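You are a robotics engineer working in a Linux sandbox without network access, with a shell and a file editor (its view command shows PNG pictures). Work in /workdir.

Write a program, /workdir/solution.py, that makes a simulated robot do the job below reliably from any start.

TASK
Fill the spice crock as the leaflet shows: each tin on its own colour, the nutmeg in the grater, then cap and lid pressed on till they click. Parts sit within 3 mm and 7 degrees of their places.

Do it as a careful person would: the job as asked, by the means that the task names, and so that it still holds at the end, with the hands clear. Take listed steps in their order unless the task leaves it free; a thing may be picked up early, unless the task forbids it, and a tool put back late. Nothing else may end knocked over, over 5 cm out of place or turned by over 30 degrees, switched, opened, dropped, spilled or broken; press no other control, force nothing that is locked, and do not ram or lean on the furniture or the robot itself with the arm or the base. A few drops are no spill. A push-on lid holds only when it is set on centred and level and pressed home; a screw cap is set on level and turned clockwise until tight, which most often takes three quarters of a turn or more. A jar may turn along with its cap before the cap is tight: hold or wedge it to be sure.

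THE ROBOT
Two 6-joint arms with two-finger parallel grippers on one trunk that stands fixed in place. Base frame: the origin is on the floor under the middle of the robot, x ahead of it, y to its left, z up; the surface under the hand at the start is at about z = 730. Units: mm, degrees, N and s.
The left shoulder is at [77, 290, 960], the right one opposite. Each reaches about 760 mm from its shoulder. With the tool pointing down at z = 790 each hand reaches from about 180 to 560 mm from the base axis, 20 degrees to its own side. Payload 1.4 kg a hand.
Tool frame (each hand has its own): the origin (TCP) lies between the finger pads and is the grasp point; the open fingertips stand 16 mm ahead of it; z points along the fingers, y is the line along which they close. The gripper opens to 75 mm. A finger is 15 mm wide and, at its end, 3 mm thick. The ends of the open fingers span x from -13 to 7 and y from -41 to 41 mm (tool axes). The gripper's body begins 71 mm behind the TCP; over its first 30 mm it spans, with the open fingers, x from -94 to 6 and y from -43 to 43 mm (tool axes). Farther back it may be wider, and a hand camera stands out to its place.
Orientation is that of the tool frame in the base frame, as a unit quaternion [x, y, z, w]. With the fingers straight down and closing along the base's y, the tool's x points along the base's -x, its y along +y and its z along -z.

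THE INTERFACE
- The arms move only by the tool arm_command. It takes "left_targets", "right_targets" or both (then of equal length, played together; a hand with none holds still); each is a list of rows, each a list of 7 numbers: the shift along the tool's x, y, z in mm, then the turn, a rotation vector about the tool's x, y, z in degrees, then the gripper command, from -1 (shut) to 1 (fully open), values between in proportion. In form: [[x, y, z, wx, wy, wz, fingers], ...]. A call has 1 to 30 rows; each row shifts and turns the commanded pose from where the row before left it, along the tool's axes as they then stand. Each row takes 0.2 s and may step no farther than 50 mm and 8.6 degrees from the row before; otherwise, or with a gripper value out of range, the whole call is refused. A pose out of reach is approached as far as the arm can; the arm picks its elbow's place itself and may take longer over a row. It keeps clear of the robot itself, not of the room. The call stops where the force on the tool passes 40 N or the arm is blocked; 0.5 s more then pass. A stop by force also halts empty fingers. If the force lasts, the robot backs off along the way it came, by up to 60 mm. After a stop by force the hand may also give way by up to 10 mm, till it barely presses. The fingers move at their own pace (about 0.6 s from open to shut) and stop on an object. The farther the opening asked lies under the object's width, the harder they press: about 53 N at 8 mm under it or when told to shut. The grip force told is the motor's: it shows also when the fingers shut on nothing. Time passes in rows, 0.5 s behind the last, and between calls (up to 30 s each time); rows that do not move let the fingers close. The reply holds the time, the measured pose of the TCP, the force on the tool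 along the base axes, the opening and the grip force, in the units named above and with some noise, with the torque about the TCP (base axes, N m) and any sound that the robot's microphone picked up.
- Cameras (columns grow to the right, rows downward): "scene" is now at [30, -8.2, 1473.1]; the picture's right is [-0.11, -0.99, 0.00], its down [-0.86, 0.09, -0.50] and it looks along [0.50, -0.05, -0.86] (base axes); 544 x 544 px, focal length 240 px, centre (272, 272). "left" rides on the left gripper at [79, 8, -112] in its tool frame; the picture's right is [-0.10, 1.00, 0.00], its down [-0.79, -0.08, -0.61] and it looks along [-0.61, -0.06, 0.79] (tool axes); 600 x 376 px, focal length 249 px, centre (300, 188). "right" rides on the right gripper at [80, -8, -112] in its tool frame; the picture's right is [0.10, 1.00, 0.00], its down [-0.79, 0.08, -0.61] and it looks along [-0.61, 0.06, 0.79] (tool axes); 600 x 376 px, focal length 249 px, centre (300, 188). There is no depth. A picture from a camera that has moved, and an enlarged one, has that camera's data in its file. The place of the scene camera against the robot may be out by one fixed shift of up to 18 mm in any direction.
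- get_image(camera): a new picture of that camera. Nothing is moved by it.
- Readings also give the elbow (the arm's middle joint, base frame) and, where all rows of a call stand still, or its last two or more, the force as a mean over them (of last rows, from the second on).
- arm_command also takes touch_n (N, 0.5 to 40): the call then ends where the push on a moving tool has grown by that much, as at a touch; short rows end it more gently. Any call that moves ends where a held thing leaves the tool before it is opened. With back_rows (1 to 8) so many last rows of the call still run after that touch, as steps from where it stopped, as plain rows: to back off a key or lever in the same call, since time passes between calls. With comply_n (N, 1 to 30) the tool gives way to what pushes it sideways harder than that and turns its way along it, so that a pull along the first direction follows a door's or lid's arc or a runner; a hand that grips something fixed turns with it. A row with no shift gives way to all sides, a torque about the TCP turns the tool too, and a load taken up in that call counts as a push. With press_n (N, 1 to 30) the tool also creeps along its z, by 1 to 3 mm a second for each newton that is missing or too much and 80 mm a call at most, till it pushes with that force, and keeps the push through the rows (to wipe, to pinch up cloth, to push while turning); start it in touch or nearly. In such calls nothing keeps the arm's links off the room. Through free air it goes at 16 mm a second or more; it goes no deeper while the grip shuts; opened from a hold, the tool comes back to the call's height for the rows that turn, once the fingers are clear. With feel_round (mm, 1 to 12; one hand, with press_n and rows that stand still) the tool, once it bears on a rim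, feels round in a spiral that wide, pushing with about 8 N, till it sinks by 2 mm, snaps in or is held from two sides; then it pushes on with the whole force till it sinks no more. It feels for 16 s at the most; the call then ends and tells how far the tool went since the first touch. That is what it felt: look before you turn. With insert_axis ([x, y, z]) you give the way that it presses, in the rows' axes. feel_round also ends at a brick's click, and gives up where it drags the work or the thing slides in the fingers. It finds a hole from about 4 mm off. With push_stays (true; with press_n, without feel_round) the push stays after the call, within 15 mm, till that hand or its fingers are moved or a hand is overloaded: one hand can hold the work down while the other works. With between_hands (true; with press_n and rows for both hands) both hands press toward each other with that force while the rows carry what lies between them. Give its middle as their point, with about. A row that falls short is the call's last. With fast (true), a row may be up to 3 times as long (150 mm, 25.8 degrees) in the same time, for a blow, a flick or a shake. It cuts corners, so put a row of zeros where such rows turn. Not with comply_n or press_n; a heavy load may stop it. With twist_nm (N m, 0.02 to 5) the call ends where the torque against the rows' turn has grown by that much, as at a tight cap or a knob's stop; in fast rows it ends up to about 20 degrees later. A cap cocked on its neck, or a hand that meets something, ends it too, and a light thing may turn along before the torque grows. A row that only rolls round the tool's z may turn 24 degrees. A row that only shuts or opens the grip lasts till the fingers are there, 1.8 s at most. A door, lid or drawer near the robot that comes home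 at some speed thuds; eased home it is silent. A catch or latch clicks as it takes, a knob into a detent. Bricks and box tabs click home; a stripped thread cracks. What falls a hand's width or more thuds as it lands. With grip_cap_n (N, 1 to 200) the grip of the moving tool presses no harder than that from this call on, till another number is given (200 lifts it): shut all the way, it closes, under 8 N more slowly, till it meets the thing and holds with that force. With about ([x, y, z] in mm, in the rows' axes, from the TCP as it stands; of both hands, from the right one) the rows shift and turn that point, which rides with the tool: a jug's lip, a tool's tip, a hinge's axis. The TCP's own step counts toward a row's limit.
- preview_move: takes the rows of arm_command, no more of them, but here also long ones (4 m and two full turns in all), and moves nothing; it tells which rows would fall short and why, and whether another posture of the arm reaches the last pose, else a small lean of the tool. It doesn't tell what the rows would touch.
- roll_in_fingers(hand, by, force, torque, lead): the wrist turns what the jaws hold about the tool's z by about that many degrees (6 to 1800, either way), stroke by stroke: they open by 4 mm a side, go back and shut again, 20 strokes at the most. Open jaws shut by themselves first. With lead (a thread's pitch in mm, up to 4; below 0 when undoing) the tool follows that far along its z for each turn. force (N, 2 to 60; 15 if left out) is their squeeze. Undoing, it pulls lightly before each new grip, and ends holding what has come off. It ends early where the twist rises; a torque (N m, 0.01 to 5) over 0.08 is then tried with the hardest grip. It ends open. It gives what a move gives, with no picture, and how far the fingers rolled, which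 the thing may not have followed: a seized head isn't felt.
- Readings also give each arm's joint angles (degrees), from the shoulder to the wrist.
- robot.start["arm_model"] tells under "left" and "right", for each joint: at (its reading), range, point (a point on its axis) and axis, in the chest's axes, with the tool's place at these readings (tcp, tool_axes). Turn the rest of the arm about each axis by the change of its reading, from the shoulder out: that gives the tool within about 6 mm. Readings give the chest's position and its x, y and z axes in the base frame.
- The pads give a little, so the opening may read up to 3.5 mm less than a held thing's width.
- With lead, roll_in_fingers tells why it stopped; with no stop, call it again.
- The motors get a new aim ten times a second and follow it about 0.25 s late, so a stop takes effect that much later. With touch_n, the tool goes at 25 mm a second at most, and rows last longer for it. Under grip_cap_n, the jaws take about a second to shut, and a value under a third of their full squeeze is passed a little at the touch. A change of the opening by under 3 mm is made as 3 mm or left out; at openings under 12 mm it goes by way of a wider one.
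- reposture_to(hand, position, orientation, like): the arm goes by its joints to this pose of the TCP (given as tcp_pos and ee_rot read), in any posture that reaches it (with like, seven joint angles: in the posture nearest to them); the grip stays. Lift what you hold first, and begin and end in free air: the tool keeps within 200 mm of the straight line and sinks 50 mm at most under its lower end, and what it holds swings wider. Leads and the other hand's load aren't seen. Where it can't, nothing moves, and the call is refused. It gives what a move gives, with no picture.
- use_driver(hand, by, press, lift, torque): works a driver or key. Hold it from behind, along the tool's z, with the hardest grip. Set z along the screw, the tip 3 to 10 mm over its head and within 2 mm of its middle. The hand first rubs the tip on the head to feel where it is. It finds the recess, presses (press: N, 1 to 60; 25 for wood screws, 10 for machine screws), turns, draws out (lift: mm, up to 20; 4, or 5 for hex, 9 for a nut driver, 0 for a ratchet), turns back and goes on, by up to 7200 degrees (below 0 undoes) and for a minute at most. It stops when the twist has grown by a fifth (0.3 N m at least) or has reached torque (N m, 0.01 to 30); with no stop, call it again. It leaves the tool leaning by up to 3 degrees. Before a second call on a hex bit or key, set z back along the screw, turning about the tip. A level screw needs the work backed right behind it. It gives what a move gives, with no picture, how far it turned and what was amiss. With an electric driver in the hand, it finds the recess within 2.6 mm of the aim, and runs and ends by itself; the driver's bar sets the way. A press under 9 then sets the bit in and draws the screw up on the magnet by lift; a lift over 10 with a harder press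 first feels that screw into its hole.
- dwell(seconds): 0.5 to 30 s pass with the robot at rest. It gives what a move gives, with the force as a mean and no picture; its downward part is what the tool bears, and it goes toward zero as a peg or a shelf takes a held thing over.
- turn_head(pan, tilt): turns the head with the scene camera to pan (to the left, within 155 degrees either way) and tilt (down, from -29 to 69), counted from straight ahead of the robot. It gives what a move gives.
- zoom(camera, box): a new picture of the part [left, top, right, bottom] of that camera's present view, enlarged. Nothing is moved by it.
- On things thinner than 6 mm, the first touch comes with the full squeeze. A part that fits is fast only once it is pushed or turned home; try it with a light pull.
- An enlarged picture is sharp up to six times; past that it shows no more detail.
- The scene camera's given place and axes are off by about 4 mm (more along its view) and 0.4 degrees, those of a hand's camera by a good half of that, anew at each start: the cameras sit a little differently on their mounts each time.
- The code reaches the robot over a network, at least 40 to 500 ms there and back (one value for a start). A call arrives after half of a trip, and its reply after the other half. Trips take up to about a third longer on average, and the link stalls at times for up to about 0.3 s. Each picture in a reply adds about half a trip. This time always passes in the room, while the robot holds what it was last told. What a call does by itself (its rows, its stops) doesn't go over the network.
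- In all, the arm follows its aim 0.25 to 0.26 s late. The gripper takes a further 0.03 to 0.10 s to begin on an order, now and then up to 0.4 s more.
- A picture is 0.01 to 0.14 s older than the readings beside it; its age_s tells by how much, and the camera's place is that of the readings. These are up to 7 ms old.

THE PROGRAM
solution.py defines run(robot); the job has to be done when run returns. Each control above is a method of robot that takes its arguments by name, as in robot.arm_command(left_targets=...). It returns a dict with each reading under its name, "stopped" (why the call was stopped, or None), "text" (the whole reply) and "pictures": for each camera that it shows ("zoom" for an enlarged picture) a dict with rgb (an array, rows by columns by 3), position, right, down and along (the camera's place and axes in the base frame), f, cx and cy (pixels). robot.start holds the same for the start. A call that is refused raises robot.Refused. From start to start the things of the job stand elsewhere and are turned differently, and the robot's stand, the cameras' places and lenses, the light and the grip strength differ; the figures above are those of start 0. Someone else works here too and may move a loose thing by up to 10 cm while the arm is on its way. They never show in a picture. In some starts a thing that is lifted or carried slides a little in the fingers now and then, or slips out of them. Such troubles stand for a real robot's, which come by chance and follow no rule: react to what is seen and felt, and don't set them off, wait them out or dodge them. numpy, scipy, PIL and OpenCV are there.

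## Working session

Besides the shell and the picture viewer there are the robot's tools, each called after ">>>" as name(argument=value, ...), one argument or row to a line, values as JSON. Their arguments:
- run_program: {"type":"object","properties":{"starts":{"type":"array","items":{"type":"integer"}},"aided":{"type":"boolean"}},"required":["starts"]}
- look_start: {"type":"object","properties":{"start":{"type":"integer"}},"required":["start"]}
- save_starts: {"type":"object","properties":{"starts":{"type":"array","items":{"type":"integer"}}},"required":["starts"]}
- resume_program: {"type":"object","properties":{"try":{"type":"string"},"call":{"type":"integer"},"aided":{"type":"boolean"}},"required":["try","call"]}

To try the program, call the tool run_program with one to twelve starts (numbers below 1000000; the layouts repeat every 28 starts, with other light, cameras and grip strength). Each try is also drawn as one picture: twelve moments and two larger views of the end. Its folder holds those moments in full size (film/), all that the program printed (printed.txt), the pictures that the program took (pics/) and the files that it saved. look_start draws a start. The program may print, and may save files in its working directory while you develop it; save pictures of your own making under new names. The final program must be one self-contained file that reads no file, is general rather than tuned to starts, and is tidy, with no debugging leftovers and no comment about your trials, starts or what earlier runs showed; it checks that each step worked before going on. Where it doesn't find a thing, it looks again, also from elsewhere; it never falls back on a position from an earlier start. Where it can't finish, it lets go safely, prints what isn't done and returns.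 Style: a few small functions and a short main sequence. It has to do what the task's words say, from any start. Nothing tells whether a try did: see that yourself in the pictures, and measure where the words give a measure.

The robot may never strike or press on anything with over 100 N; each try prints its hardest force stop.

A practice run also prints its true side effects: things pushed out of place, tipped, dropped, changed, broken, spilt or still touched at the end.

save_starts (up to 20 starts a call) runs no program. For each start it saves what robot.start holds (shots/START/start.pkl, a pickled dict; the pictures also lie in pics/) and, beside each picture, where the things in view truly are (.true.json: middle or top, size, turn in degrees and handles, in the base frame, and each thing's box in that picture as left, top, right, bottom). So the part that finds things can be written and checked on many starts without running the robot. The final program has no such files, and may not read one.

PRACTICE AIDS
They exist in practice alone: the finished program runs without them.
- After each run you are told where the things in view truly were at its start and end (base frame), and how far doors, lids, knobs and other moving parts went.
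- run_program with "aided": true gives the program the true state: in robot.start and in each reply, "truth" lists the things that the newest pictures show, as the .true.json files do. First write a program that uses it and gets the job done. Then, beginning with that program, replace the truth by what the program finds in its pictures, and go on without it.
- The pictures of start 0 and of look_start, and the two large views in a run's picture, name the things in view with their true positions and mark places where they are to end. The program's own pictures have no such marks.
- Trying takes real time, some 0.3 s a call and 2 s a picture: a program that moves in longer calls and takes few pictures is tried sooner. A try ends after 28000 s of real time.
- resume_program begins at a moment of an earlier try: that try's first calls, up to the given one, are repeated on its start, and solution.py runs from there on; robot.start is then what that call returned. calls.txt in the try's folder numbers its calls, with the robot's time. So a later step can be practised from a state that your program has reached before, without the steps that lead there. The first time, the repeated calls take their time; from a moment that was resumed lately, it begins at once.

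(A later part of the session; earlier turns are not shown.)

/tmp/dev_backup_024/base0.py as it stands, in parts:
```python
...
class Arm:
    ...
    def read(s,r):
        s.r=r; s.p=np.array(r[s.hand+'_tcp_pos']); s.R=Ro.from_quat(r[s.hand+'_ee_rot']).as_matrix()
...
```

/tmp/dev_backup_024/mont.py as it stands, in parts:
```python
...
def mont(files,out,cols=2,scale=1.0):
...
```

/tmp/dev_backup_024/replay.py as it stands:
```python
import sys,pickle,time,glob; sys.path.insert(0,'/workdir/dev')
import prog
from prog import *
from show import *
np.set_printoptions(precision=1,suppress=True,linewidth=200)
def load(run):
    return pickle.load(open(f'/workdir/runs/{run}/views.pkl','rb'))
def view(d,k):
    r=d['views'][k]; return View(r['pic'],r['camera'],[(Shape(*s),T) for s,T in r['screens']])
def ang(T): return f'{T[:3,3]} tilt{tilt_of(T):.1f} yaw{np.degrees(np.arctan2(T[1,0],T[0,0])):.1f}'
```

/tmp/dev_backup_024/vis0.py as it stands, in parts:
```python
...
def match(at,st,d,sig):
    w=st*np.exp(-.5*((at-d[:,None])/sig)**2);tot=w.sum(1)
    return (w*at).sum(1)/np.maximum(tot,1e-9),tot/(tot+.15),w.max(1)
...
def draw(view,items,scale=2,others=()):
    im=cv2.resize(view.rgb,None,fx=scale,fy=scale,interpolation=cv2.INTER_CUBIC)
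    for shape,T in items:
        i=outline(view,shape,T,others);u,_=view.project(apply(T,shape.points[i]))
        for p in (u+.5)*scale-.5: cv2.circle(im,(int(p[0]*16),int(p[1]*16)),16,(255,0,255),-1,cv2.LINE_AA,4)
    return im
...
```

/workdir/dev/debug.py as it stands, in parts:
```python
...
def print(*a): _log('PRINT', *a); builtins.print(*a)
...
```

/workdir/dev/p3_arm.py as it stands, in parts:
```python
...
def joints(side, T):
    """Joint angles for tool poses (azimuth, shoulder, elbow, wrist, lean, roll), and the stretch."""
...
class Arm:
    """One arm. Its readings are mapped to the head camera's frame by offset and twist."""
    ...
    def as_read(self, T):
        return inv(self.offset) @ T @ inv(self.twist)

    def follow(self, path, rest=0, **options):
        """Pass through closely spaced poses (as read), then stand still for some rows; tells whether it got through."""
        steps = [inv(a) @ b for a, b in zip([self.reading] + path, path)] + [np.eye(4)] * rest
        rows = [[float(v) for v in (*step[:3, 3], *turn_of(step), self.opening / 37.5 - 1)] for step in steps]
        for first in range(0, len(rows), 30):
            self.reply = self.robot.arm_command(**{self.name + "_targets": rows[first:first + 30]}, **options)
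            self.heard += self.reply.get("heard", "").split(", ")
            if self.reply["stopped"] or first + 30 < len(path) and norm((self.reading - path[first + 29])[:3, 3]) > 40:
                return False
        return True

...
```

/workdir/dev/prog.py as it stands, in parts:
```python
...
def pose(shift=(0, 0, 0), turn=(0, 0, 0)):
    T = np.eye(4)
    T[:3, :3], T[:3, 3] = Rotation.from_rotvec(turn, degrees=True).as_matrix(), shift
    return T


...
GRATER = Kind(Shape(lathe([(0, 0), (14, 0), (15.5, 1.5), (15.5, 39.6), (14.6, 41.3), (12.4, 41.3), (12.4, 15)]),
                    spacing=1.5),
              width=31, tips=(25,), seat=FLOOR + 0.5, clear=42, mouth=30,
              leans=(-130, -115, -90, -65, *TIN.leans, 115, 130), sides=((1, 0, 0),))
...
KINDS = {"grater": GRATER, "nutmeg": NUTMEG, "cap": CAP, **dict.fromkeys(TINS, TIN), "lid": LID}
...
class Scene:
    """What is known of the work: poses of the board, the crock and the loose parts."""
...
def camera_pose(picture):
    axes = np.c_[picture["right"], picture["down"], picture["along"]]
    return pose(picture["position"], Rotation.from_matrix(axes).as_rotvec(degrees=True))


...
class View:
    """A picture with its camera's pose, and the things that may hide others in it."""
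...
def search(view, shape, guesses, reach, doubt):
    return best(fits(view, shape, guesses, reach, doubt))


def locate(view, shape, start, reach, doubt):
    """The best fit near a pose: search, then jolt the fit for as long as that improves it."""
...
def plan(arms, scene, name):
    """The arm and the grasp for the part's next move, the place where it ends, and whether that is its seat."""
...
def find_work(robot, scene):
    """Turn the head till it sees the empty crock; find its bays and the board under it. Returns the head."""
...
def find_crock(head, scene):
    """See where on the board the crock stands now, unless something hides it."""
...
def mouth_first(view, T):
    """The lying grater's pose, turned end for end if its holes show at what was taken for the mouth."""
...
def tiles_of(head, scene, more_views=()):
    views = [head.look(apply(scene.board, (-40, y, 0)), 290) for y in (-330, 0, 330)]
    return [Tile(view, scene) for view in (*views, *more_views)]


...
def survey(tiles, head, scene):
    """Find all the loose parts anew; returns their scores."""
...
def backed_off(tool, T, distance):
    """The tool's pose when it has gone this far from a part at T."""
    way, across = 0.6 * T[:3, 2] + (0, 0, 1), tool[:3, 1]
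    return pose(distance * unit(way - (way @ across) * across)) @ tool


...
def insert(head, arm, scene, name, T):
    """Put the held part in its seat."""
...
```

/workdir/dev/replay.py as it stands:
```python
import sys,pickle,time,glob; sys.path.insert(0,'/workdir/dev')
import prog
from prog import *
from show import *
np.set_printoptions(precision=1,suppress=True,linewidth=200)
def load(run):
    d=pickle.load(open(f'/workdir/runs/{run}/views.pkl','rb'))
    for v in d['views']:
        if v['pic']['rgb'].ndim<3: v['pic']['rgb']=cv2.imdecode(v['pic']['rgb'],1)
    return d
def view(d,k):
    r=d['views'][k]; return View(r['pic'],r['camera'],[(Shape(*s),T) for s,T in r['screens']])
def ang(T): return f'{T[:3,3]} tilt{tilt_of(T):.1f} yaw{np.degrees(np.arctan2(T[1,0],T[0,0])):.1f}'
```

View /workdir/runs/026_start152/film.png

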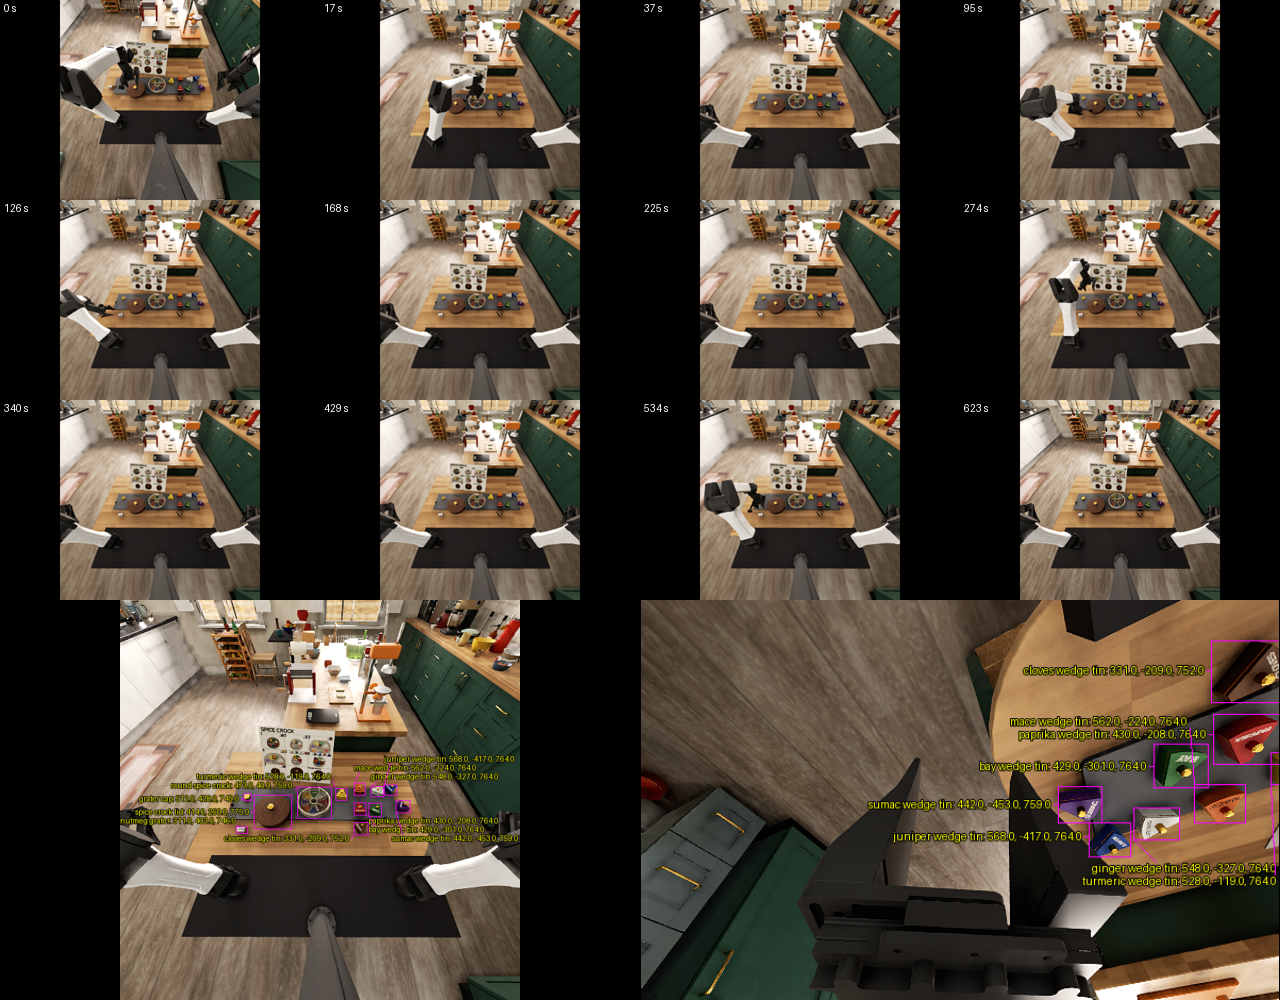

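View /workdir/runs/026_start155/film.png

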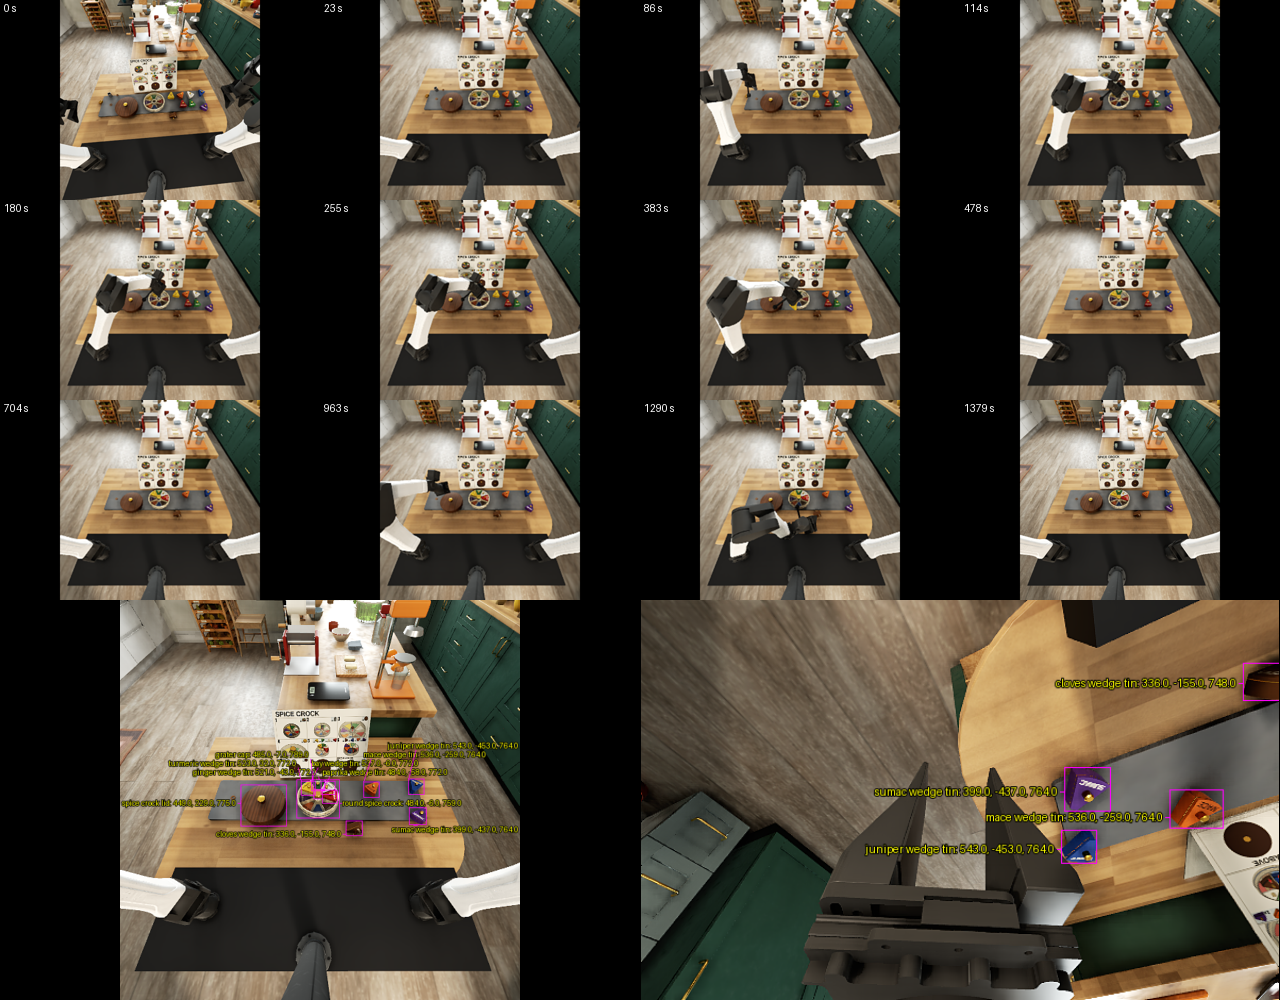

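```bash
cd /workdir; ls runs/026_start152/pics | grep png | tr '\n' ' '; cat runs/026_start152/pics/047_zoom.json 2>/dev/null | head -c 600; echo; cat dev/mont.py; cat dev/show.py; sed -n 85,160p runs/026_start152/calls.txt | tr '\n' ';' | sed 's/ s / /g; s/arm_command/A/g; s/zoom/z/g'
```

```text
000_left.png 000_right.png 000_scene.png 005_scene.png 006_zoom.png 007_zoom.png 010_zoom.png 011_zoom.png 014_zoom.png 015_zoom.png 018_zoom.png 019_zoom.png 022_zoom.png 023_zoom.png 024_zoom.png 025_zoom.png 026_zoom.png 027_zoom.png 028_zoom.png 031_zoom.png 033_zoom.png 039_zoom.png 043_zoom.png 052_zoom.png 053_zoom.png 054_zoom.png 055_zoom.png 056_zoom.png 059_zoom.png 061_zoom.png 064_zoom.png 065_zoom.png 066_zoom.png 067_zoom.png 068_zoom.png 069_zoom.png 071_zoom.png 073_zoom.png 074_zoom.png 075_zoom.png 076_zoom.png 077_zoom.png 081_zoom.png 083_zoom.png 085_zoom.png 086_zoom.png 087_zoom.png 088_zoom.png 089_zoom.png 090_zoom.png 092_zoom.png 094_zoom.png 095_zoom.png 096_zoom.png 097_zoom.png 098_zoom.png 102_zoom.png 105_zoom.png 107_zoom.png 108_zoom.png 109_zoom.png 110_zoom.png 114_zoom.png 116_zoom.png 117_zoom.png 118_zoom.png 119_zoom.png 120_zoom.png 121_zoom.png 125_zoom.png 127_zoom.png 128_zoom.png 129_zoom.png 130_zoom.png 131_zoom.png 132_zoom.png 136_zoom.png 139_zoom.png 141_zoom.png 142_zoom.png 143_zoom.png 144_zoom.png 147_zoom.png 150_zoom.png 151_zoom.png 152_zoom.png 153_zoom.png 154_zoom.png 155_zoom.png 158_zoom.png 161_zoom.png 163_zoom.png 164_zoom.png 165_zoom.png 166_zoom.png 169_zoom.png 171_zoom.png 172_zoom.png 173_zoom.png 174_zoom.png 175_zoom.png 176_zoom.png 179_zoom.png 182_zoom.png 184_zoom.png 185_zoom.png 186_zoom.png 187_zoom.png 190_zoom.png 
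import sys
from PIL import Image,ImageDraw
def mont(files,out,cols=2,scale=1.0):
    ims=[Image.open(f).convert('RGB') if isinstance(f,str) else Image.fromarray(f) for f in files]
    ims=[i.resize((int(i.width*scale),int(i.height*scale)),Image.LANCZOS) for i in ims]
    w=max(i.width for i in ims);h=max(i.height for i in ims)
    W=Image.new('RGB',(w*cols,h*((len(ims)+cols-1)//cols)))
    for k,i in enumerate(ims):
        W.paste(i,((k%cols)*w,(k//cols)*h))
        if isinstance(files[k],str): ImageDraw.Draw(W).text(((k%cols)*w+3,(k//cols)*h+3),files[k].replace('runs/','').replace('pics/',''),fill=(255,0,255))
    W.save(out)
if __name__=='__main__':
    mont(sys.argv[4:],sys.argv[1],int(sys.argv[2]),float(sys.argv[3]))
import numpy as np,cv2
from mont import mont
def draw(view,things,scale=1,crop=None):
    im=cv2.resize(view.rgb,None,fx=scale,fy=scale,interpolation=cv2.INTER_CUBIC).copy()
    cols=[(0,255,255),(255,0,255),(0,255,0),(255,0,0)]
    allp=[]
    for k,(shape,T) in enumerate(things):
        px=view.edges(shape,T)[0]; allp.append(px)
        for p in np.round((px+0.5)*scale-0.5).astype(int):
            if 0<=p[0]<im.shape[1] and 0<=p[1]<im.shape[0]: im[p[1],p[0]]=cols[k%4]; im[p[1],min(p[0]+1,im.shape[1]-1)]=cols[k%4]
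    if crop:
        c=((view.project(things[0][1][:3,3])[0]+.5)*scale).astype(int); im=np.pad(im,((crop,crop),(crop,crop),(0,0)))
        c=np.clip(c,0,np.array(im.shape[1::-1])-2*crop); im=im[c[1]:c[1]+2*crop,c[0]:c[0]+2*crop]
    return np.ascontiguousarray(im)
85 286.4 A;86 286.5 z;87 286.8 z;88 287.0 z;89 298.7 z;90 320.2 A;91 320.4 z;92 326.1 A;93 326.3 z;94 327.0 z;95 327.7 z;96 327.9 z;97 328.1 z;98 339.8 z;99 363.6 A;100 363.8 z;101 369.8 A;102 369.9 z;103 370.6 z;104 371.3 z;105 371.5 z;106 371.8 z;107 383.1 z;108 404.6 A;109 404.8 z;110 408.9 A;111 413.0 A;112 413.2 z;113 417.3 A;114 417.5 z;115 417.7 z;116 417.9 z;117 428.9 z;118 450.6 A;119 450.7 z;120 456.3 A;121 456.4 z;122 457.1 z;123 457.8 z;124 458.1 z;125 458.3 z;126 469.3 z;127 488.6 A;128 488.8 z;129 492.9 A;130 497.0 A;131 497.2 z;132 501.3 A;133 501.4 z;134 501.7 z;135 501.9 z;136 512.5 z;137 533.7 A;138 533.8 z;139 538.1 A;140 538.3 z;141 539.0 z;142 539.7 z;143 539.9 z;144 540.2 z;145 551.1 z;146 569.8 A;147 569.9 z;148 574.1 A;149 578.1 A;150 578.3 z;151 582.4 A;152 582.5 z;153 582.8 z;154 583.0 z;155 594.5 z;156 617.4 A;157 617.5 z;158 623.0 A;
```

```bash
cd /workdir; P=runs/026_start152/pics; python3 dev/mont.py /tmp/m.png 3 0.75 $P/043_zoom.png $P/054_zoom.png $P/059_zoom.png $P/061_zoom.png $P/066_zoom.png $P/081_zoom.png $P/083_zoom.png $P/102_zoom.png $P/114_zoom.png; cat $P/061_zoom.json
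```

```text
{"position": [297.8, 450.4, 912.1], "right": [-0.9945, 0.0713, -0.0764], "down": [0.0779, 0.9932, -0.0863], "along": [0.0696, -0.0917, -0.9934], "f": 790.8, "cx": 273.0, "cy": 343.6, "age_s": 0.111}
```

View /tmp/m.png

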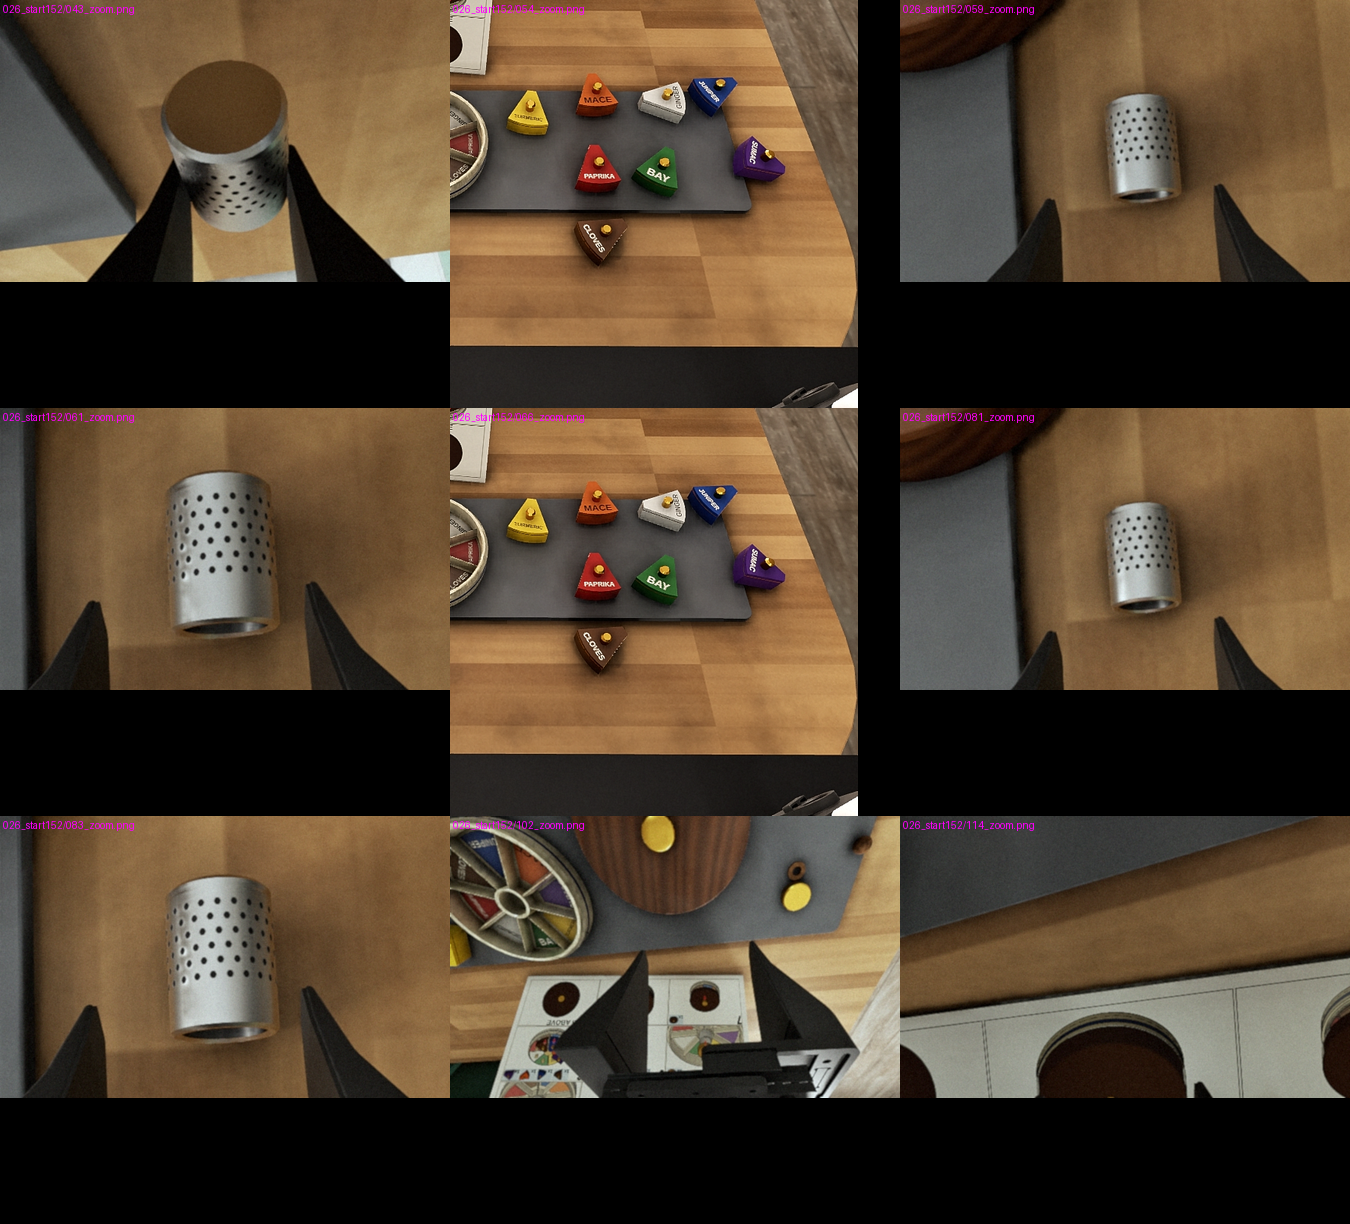

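```bash
cd /workdir/dev && cat >> replay.py <<'EOF'
import json
from PIL import Image
def pic(run,n):
    f=glob.glob(f'/workdir/runs/{run}/pics/{n:03d}_*.png')[0]; p=json.load(open(f[:-3]+'json')); p['rgb']=np.array(Image.open(f).convert('RGB')); return p
def pview(run,n,screens=()):
    p=pic(run,n); return View(p,camera_pose(p),screens)
EOF
cat > /tmp/g1.py <<'EOF'
import sys; sys.path.insert(0,'/workdir/dev')
from replay import *
R='026_start152'; ims=[]
for a,b in ((59,61),(81,83)):
    v=pview(R,a); 
    T0=pose((311,403,746))@pose(turn=(-90,0,0))@pose((0,0,-20.6))
    T,s=locate(v,GRATER.shape,T0,28,(10,10,4,8)); print(a,s,ang(T),T[:3,2]*100); T=mouth_first(v,T); ims.append(draw(v,[(GRATER.shape,T)]))
    v=pview(R,b); T2,s=locate(v,GRATER.shape,T,8,(10,10,4,8)); print(b,s,ang(T2),T2[:3,2]*100); ims.append(draw(v,[(GRATER.shape,T2)]))
mont(ims,'/tmp/m.png',2,1.0)
EOF
python3 /tmp/g1.py
```

```text
59 0.4421877924337998 [302.9 383.6 746.4] tilt90.3 yaw-1.2 [  2.  100.   -0.6]
61 0.3679567474689433 [302.1 384.6 746.1] tilt90.1 yaw-0.9 [  1.6 100.   -0.1]
81 0.42608289159696916 [302.8 384.2 746.1] tilt90.2 yaw-0.9 [  1.5 100.   -0.4]
83 0.3668765660255976 [302.7 385.  746.7] tilt90.3 yaw-0.5 [  1.  100.   -0.5]
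```

View /tmp/m.png

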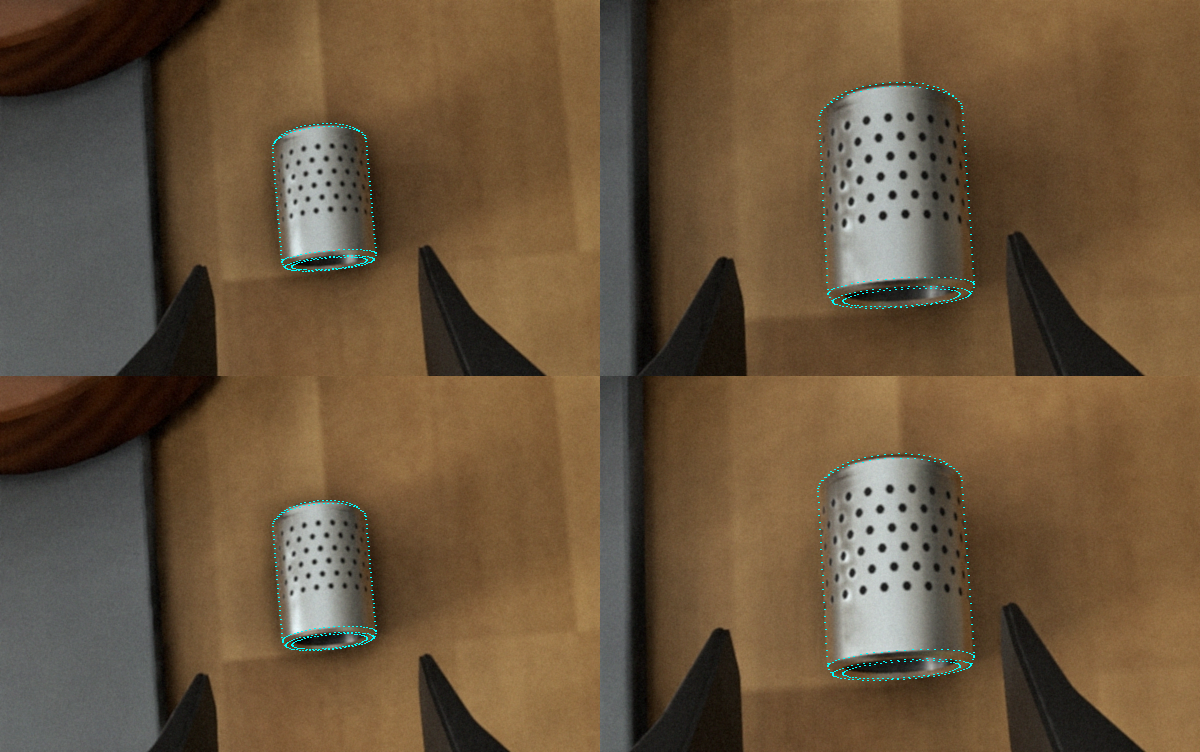

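```bash
cd /workdir && python3 - <<'EOF'
import glob,re,collections,numpy as np
ok=collections.defaultdict(list); bad=collections.defaultdict(list)
for f in sorted(glob.glob('runs/0[12]*/log.txt')):
    if int(f[5:8])<18: continue
    L=open(f).read().split('\n'); n=None
    for i,l in enumerate(L):
        if re.search(r'\] pick ',l): n=0; name=l.split()[-1]; continue
        if n is None: continue
        m=re.match(r'\s*v(\d+) (\w+) (\d\.\d\d)',l)
        if m and n<2:
            s=float(m.group(3)); key=(m.group(2),n); n+=1
            if 'not where it was' in L[i+1]: bad[key].append((s,f[5:-8],int(m.group(1)),l.split('moved')[1][:22]))
            else: ok[key].append((s,f[5:-8],int(m.group(1))))
        if 'reach ->' in l or 'TROUBLE' in l: n=None
for k in sorted(ok):
    a=sorted(ok[k]); print(k,len(a),'low',[(x[0],x[1][4:],x[2]) for x in a[:4]],'med',a[len(a)//2][0])
    print('     bad',[ (x[0],x[1],x[2]) for x in sorted(bad[k],reverse=True)[:7]],len(bad[k]))
EOF
```

```text
('bay', 0) 13 low [(0.6, 'start110', 346), (0.63, 'start110', 269), (0.64, 'start110', 334), (0.66, 'start110', 312)] med 0.69
     bad [] 0
('bay', 1) 13 low [(0.66, 'start110', 313), (0.66, 'start110', 335), (0.66, 'start110', 347), (0.69, 'start110', 270)] med 0.71
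     bad [] 0
('cap', 0) 72 low [(0.47, 'start114', 76), (0.54, 'start125', 66), (0.58, 'start125', 197), (0.58, 'start125', 198)] med 0.74
     bad [(0.35, '025_start122', 134), (0.33, '025_start122', 154), (0.33, '025_start114', 92), (0.27, '025_start122', 147), (0.25, '025_start114', 61), (0.23, '025_start122', 192), (0.2, '025_start122', 161)] 8
('cap', 1) 69 low [(0.38, 'start114', 106), (0.43, 'start125', 142), (0.45, 'start125', 67), (0.49, 'start125', 94)] med 0.69
     bad [(0.08, '025_start112', 50), (0.06, '025_start89', 51)] 2
('crock', 1) 1 low [(0.68, 'start26', 45)] med 0.68
     bad [] 0
('grater', 0) 88 low [(0.44, 'start119', 70), (0.45, 'start26', 15), (0.45, 'start110', 41), (0.46, 'start109', 15)] med 0.53
     bad [(0.35, '025_start122', 78), (0.3, '024_start85', 24), (0.3, '022_start82', 39), (0.27, '025_start122', 51), (0.26, '025_start115', 31), (0.25, '025_start122', 24), (0.24, '022_start82', 33)] 14
('grater', 1) 79 low [(0.38, 'start109', 16), (0.38, 'start119', 71), (0.39, 'start25', 16), (0.39, 'start89', 25)] med 0.49
     bad [(0.13, '019_start20', 16), (0.08, '019_start22', 17), (0.06, '025_start114', 16)] 3
('lid', 0) 56 low [(0.47, 'start90', 166), (0.48, 'start22', 171), (0.49, 'start85', 205), (0.49, 'start119', 681)] med 0.56
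     bad [] 0
('lid', 1) 56 low [(0.44, 'start3', 149), (0.47, 'start16', 182), (0.47, 'start109', 174), (0.47, 'start90', 167)] med 0.53
     bad [] 0
('nutmeg', 0) 48 low [(0.64, 'start16', 50), (0.66, 'start114', 37), (0.67, 'start24', 26), (0.7, 'start20', 34)] med 0.81
     bad [(0.39, '025_start119', 88), (0.37, '025_start119', 114), (0.31, '019_start16', 30), (0.27, '019_start16', 37), (0.26, '025_start119', 201), (0.26, '019_start16', 44), (0.25, '025_start119', 127)] 10
('nutmeg', 1) 48 low [(0.6, 'start24', 27), (0.62, 'start125', 43), (0.65, 'start16', 51), (0.65, 'start20', 35)] med 0.79
     bad [] 0
('tin', 0) 500 low [(0.4, 'start2', 110), (0.4, 'start119', 298), (0.43, 'start119', 359), (0.46, 'start114', 210)] med 0.73
     bad [(0.38, '022_start68', 132), (0.36, '025_start122', 508), (0.35, '025_start110', 169), (0.34, '025_start110', 207), (0.34, '022_start68', 106), (0.32, '022_start68', 80), (0.31, '025_start119', 314)] 37
('tin', 1) 488 low [(0.38, 'start2', 111), (0.39, 'start114', 211), (0.41, 'start61', 82), (0.43, 'start14', 68)] med 0.73
     bad [(0.38, '025_start114', 238), (0.38, '024_start98', 82), (0.32, '025_start119', 299), (0.13, '024_start110', 74), (0.1, '022_start65', 53), (0.06, '025_start119', 236), (0.06, '022_start67', 104)] 9
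```

```bash
cd /workdir; grep -n "" runs/026_start155/calls.txt | sed -n 255,350p | cut -d: -f2 | tr '\n' ';' | sed 's/ s / /g; s/arm_command/A/g; s/zoom/z/g'; ls runs/026_start155/pics | grep png | tail -75 | tr '\n' ' ' | sed 's/_zoom.png//g'
```

```text
255 762.6 z;256 763.8 z;257 764.2 z;258 764.7 z;259 778.2 z;260 815.2 A;261 821.8 A;262 828.7 A;263 835.3 A;264 835.6 z;265 836.9 z;266 838.1 z;267 838.6 z;268 839.1 z;269 851.1 z;270 888.3 A;271 894.8 A;272 901.6 A;273 908.2 A;274 908.5 z;275 909.8 z;276 911.0 z;277 911.5 z;278 912.0 z;279 926.2 z;280 963.2 A;281 969.6 A;282 976.5 A;283 983.1 A;284 983.5 z;285 984.7 z;286 985.9 z;287 986.4 z;288 986.9 z;289 1000.0 z;290 1036.9 A;291 1043.8 A;292 1044.8 A;293 1051.6 A;294 1058.4 A;295 1059.7 A;296 1060.0 z;297 1061.3 z;298 1062.4 z;299 1062.9 z;300 1063.4 z;301 1087.0 A;302 1093.0 A;303 1099.8 A;304 1106.0 A;305 1106.3 z;306 1107.5 z;307 1108.7 z;308 1109.2 z;309 1109.7 z;310 1133.3 A;311 1140.1 A;312 1141.3 A;313 1141.7 z;314 1143.1 A;315 1150.0 A;316 1156.8 A;317 1157.1 z;318 1158.4 z;319 1159.6 z;320 1160.1 z;321 1160.6 z;322 1172.7 z;323 1209.7 A;324 1216.3 A;325 1217.3 A;326 1224.2 A;327 1230.5 A;328 1230.8 z;329 1231.9 z;330 1233.0 z;331 1233.5 z;332 1234.0 z;333 1246.4 z;334 1283.5 A;335 1290.2 A;336 1291.3 A;337 1298.1 A;338 1304.3 A;339 1304.7 z;340 1305.9 z;341 1307.0 z;342 1307.5 z;343 1308.0 z;344 1321.4 z;345 1358.3 A;346 1365.0 A;347 1366.0 A;348 1372.8 A;349 1378.9 A;243 244 245 246 249 251 257 260 262 264 271 272 273 274 275 276 282 283 284 285 286 287 294 295 296 297 298 299 305 306 307 308 309 310 316 317 318 319 320 321 327 328 329 330 331 332 340 341 342 343 344 350 351 352 353 354 358 363 364 365 366 367 368 375 376 377 378 379 380 387 388 389 390 391 392 
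```

```bash
cd /workdir/dev && cat t_plan.py | head -50; cat /tmp/up2.py | head -40; python3 mont.py /tmp/m.png 3 0.7 ../runs/022_start68/fits/v{080,106,132}.jpg ../runs/024_start85/fits/v024.jpg ../runs/022_start82/fits/v039.jpg ../runs/024_start98/fits/v082.jpg ../runs/018_start2/fits/v111.jpg ../runs/025_start119/fits/v299.jpg ../runs/025_start114/fits/v238.jpg
```

```text
import sys,pickle,glob,time; sys.path.insert(0,'/workdir/dev')
from prog import *
np.set_printoptions(precision=0,suppress=True,linewidth=200)
class R: start=pickle.load(open('/workdir/shots/0/start.pkl','rb'))
def one(f):
    board,crock,bays,loose=pickle.load(open(f,'rb'))
    sc=Scene(board,crock,bays,loose); arms=(Arm(R,'left',1),Arm(R,'right',-1)); out=[]; t=time.time()
    for a in arms: a.offset=pose((0,0,board[2,3]-742))
    for name in KINDS:
        s=''
        for k in range(5):
            try: arm,g,(T,rest),final=plan(arms,sc,name)
            except Trouble as e: s+='FAIL'; sc.put_in(name) if name in sc.loose else None; break
            lean=np.degrees(np.arctan2(g[2,0]*0+np.hypot(g[0,2],g[1,2]),-g[2,2]))
            s+=f'{arm.name[0]}{lean:.0f}'+('' if final else '>')
            if final: sc.put_in(name); break
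            sc.loose[name]=rest
        else: s+='LOOP'; sc.put_in(name)
        out.append(f'{name[:3]}:{s}')
    n=int(f.split('start')[1][:-4])
    return f'L{n%28} {time.time()-t:.0f}s '+' '.join(out)
if __name__=='__main__':
    from multiprocessing import Pool
    fs=[f for f in sorted(glob.glob('/tmp/scene_*.pkl')) if len(sys.argv)<2 or any(a in f for a in sys.argv[1:])]
    with Pool(2) as p:
        for r in p.imap(one,fs): print(r,flush=True)
import sys; sys.path.insert(0,'/workdir/dev')
from replay import *
import resource
class R: start=pickle.load(open('/workdir/shots/0/start.pkl','rb'))
d=load('024_start99')
b,c,bays,loose,seated=d['views'][78]['scene']
def one(i):
    sc=Scene(b,c,bays,dict(loose),seated); arms=(Arm(R,'left',1),Arm(R,'right',-1)); rng=np.random.default_rng(i); t=time.time()
    for a in arms: a.offset=pose((0,0,b[2,3]-742))
    if i==0:
        class H:
            def look(s,*a): return view(d,81)
        r=survey([Tile(view(d,k),sc) for k in (78,79,80)],H(),sc); s=f'{r["bay"]:.2f} {ang(sc.loose["bay"])} '
    else:
        rel=Relief(sc,but='bay',margin=1)
        while True:
            T=pose((rng.uniform(330,570),rng.uniform(-450,0),0))@spin(rng.uniform(0,360))@lying_on(TIN.sides[(2,3,5,6,7)[i%5]])
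            p=apply(T,TIN.shape.points); u=rel.under(p)
            if np.ptp(u)<2: break
        sc.loose['bay']=up(u.max()-p[:,2].min())@T; s=ang(sc.loose['bay'])+' '
    for k in range(5):
        try: arm,g,(T,rest),final=plan(arms,sc,'bay')
        except Trouble as e: s+='FAIL'; break
        tl=lambda P: f'{tilt_of(P@g@DOWN):.0f}/{np.degrees(np.arcsin((P@g)[2,1])):.0f}'
        s+=f'{arm.name[0]} {tl(sc.loose["bay"])}>{tl(T)} t{tilt_of(T):.0f}'+('.' if final else ' | ')
        if final: break
        sc.loose['bay']=rest
    return s+f' {time.time()-t:.0f}s {resource.getrusage(0).ru_maxrss//1024}MB'
from multiprocessing import Pool
with Pool(2) as p:
    for r in p.imap(one,range(24)): print(r,flush=True)
```

View /tmp/m.png

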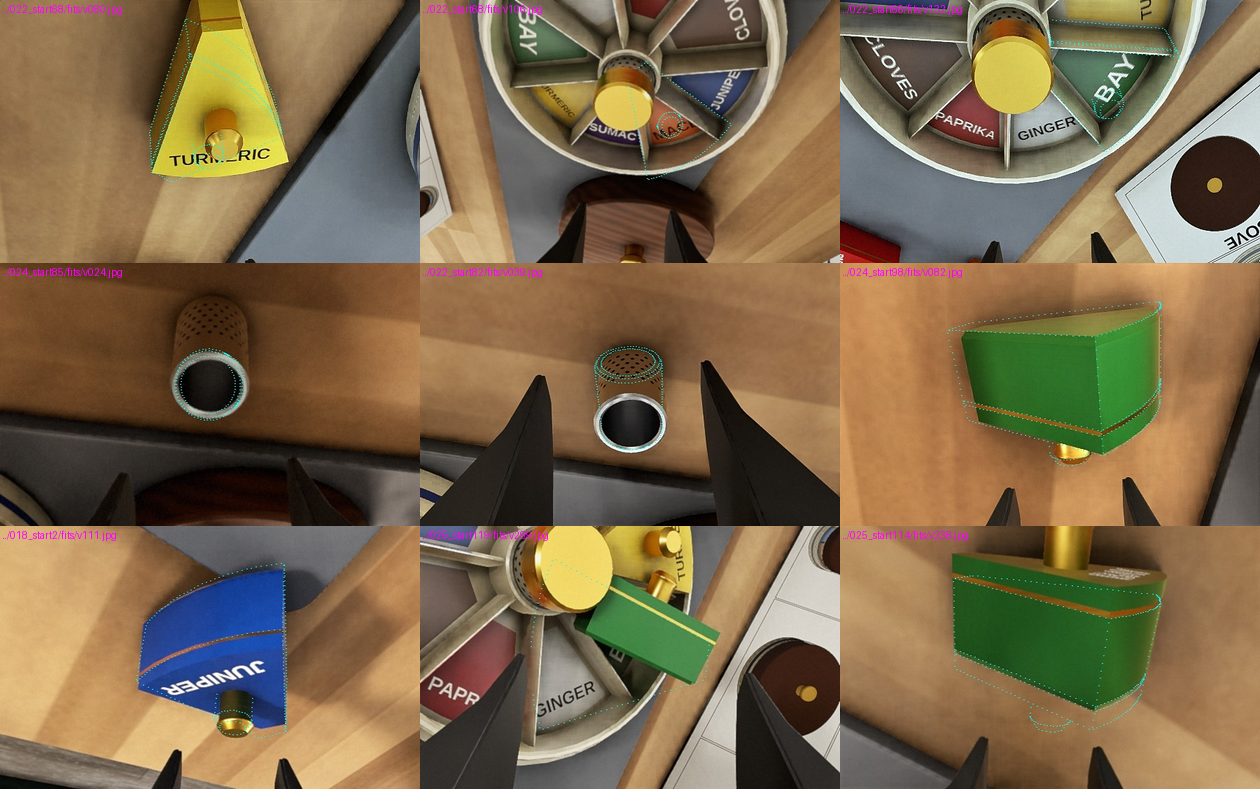

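```bash
cd /workdir/dev && cat > /tmp/c155.py <<'EOF'
import sys; sys.path.insert(0,'/workdir/dev')
from replay import *
RUN='026_start155'
class R: start=pickle.load(open('/workdir/shots/0/start.pkl','rb'))
class H:
    def __init__(s,ns): s.ns=list(ns)
    def look(s,*a): return pview(RUN,s.ns.pop(0) if len(s.ns)>1 else s.ns[0])
sc=Scene(); h=H([6,7]); prog.Head=lambda *a:h; find_work(None,sc)
sc.seated=list(KINDS)[:7]
h=H([271,272,273,274,275,276]); find_crock(h,sc); r=survey(tiles_of(h,sc),h,sc)
for n in r: print(n,round(r[n],2),ang(sc.loose[n]),sc.loose[n][:3,2]*100)
pickle.dump(sc,open('/tmp/sc155.pkl','wb'))
arms=(Arm(R,'left',1),Arm(R,'right',-1))
for a in arms: a.offset=pose((0,0,sc.floor-742))
for k in range(4):
    arm,g,(T,rest),final=plan(arms,sc,'cloves'); P=sc.loose['cloves']; G=backed_off(P@g,P,55)
    print(arm.name,'tool',G[:3,3],'z',G[:3,2]*100,'q',joints(arm.side,arm.as_read(G)),'put',T[:3,3],final)
    arm.shunned.append(G)
EOF
python3 /tmp/c155.py; ls /workdir/runs/026_start155/film; grep -n "plan -> .*tilt[89]" /workdir/runs/0{18,19,22,24}*/log.txt | grep -v grater | cut -c15-260
```

```text
lid 0.58 [450.  244.3 758.5] tilt0.3 yaw-0.2 [ -0.5   0.3 100. ]
juniper 0.6 [ 545.9 -437.9  758.2] tilt0.2 yaw-30.4 [  0.3   0.2 100. ]
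sumac 0.73 [ 397.2 -418.1  758.2] tilt0.3 yaw137.6 [ -0.4   0.4 100. ]
mace 0.7 [ 535.  -241.6  758.4] tilt0.7 yaw134.9 [ -1.    0.5 100. ]
cloves 0.4 [ 356.  -140.9  765.9] tilt88.7 yaw-90.3 [-100.     1.4    2.3]
left tool [ 279.4 -104.3  805.1] z [ 31.8 -65.2 -68.9] q (array([-67.8,  54.5, 120.3, 112.2,   2.7, 105.6]), np.float64(257.13542420358226)) put [ 453.5 -144.7  777.9] False
left tool [ 279.4 -104.3  805.1] z [ 31.8 -65.2 -68.9] q (array([-67.8,  54.5, 120.3, 112.2,   2.7, 105.6]), np.float64(257.13542420358226)) put [ 453.5 -144.7  777.9] False
left tool [ 279.4 -104.3  805.1] z [ 31.8 -65.2 -68.9] q (array([-67.8,  54.5, 120.3, 112.2,   2.7, 105.6]), np.float64(257.13542420358226)) put [ 453.5 -144.7  777.9] False
left tool [ 279.4 -104.3  805.1] z [ 31.8 -65.2 -68.9] q (array([-67.8,  54.5, 120.3, 112.2,   2.7, 105.6]), np.float64(257.13542420358226)) put [ 453.5 -144.7  777.9] False
00_0s.png
01_23s.png
02_86s.png
03_114s.png
04_180s.png
05_255s.png
06_383s.png
07_478s.png
08_704s.png
09_963s.png
10_1290s.png
11_1379s.png
```

```bash
cd /workdir; ls runs/017_start43 runs/022_start71; grep -h "plan -> .*seen tilt[6-9][0-9]\|plan -> .*seen tilt1[0-9][0-9]" runs/0{18,19,22,24}*/log.txt | grep -v grater | cut -c1-230; grep -n "cloves\|TROUBLE" runs/022_start71/log.txt runs/017_start43/log.txt | grep -v survey | cut -c1-260 | head -20
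```

```text
runs/017_start43:
calls.txt
film
film.png
head.pkl
pics
printed.txt
solution.py

runs/022_start71:
calls.txt
film
film.png
fits
log.txt
pics
printed.txt
solution.py
runs/022_start71/log.txt:190:plan -> cloves left lean 70 pick q[-64  37 112 133  -3 108] s291 put [ 459.8 -152.   770.1] q[-66  23  65  91  36  79] s436 final False
runs/022_start71/log.txt:191:[616 #235] pick left cloves
runs/022_start71/log.txt:194:  TROUBLE the left arm falls short
```

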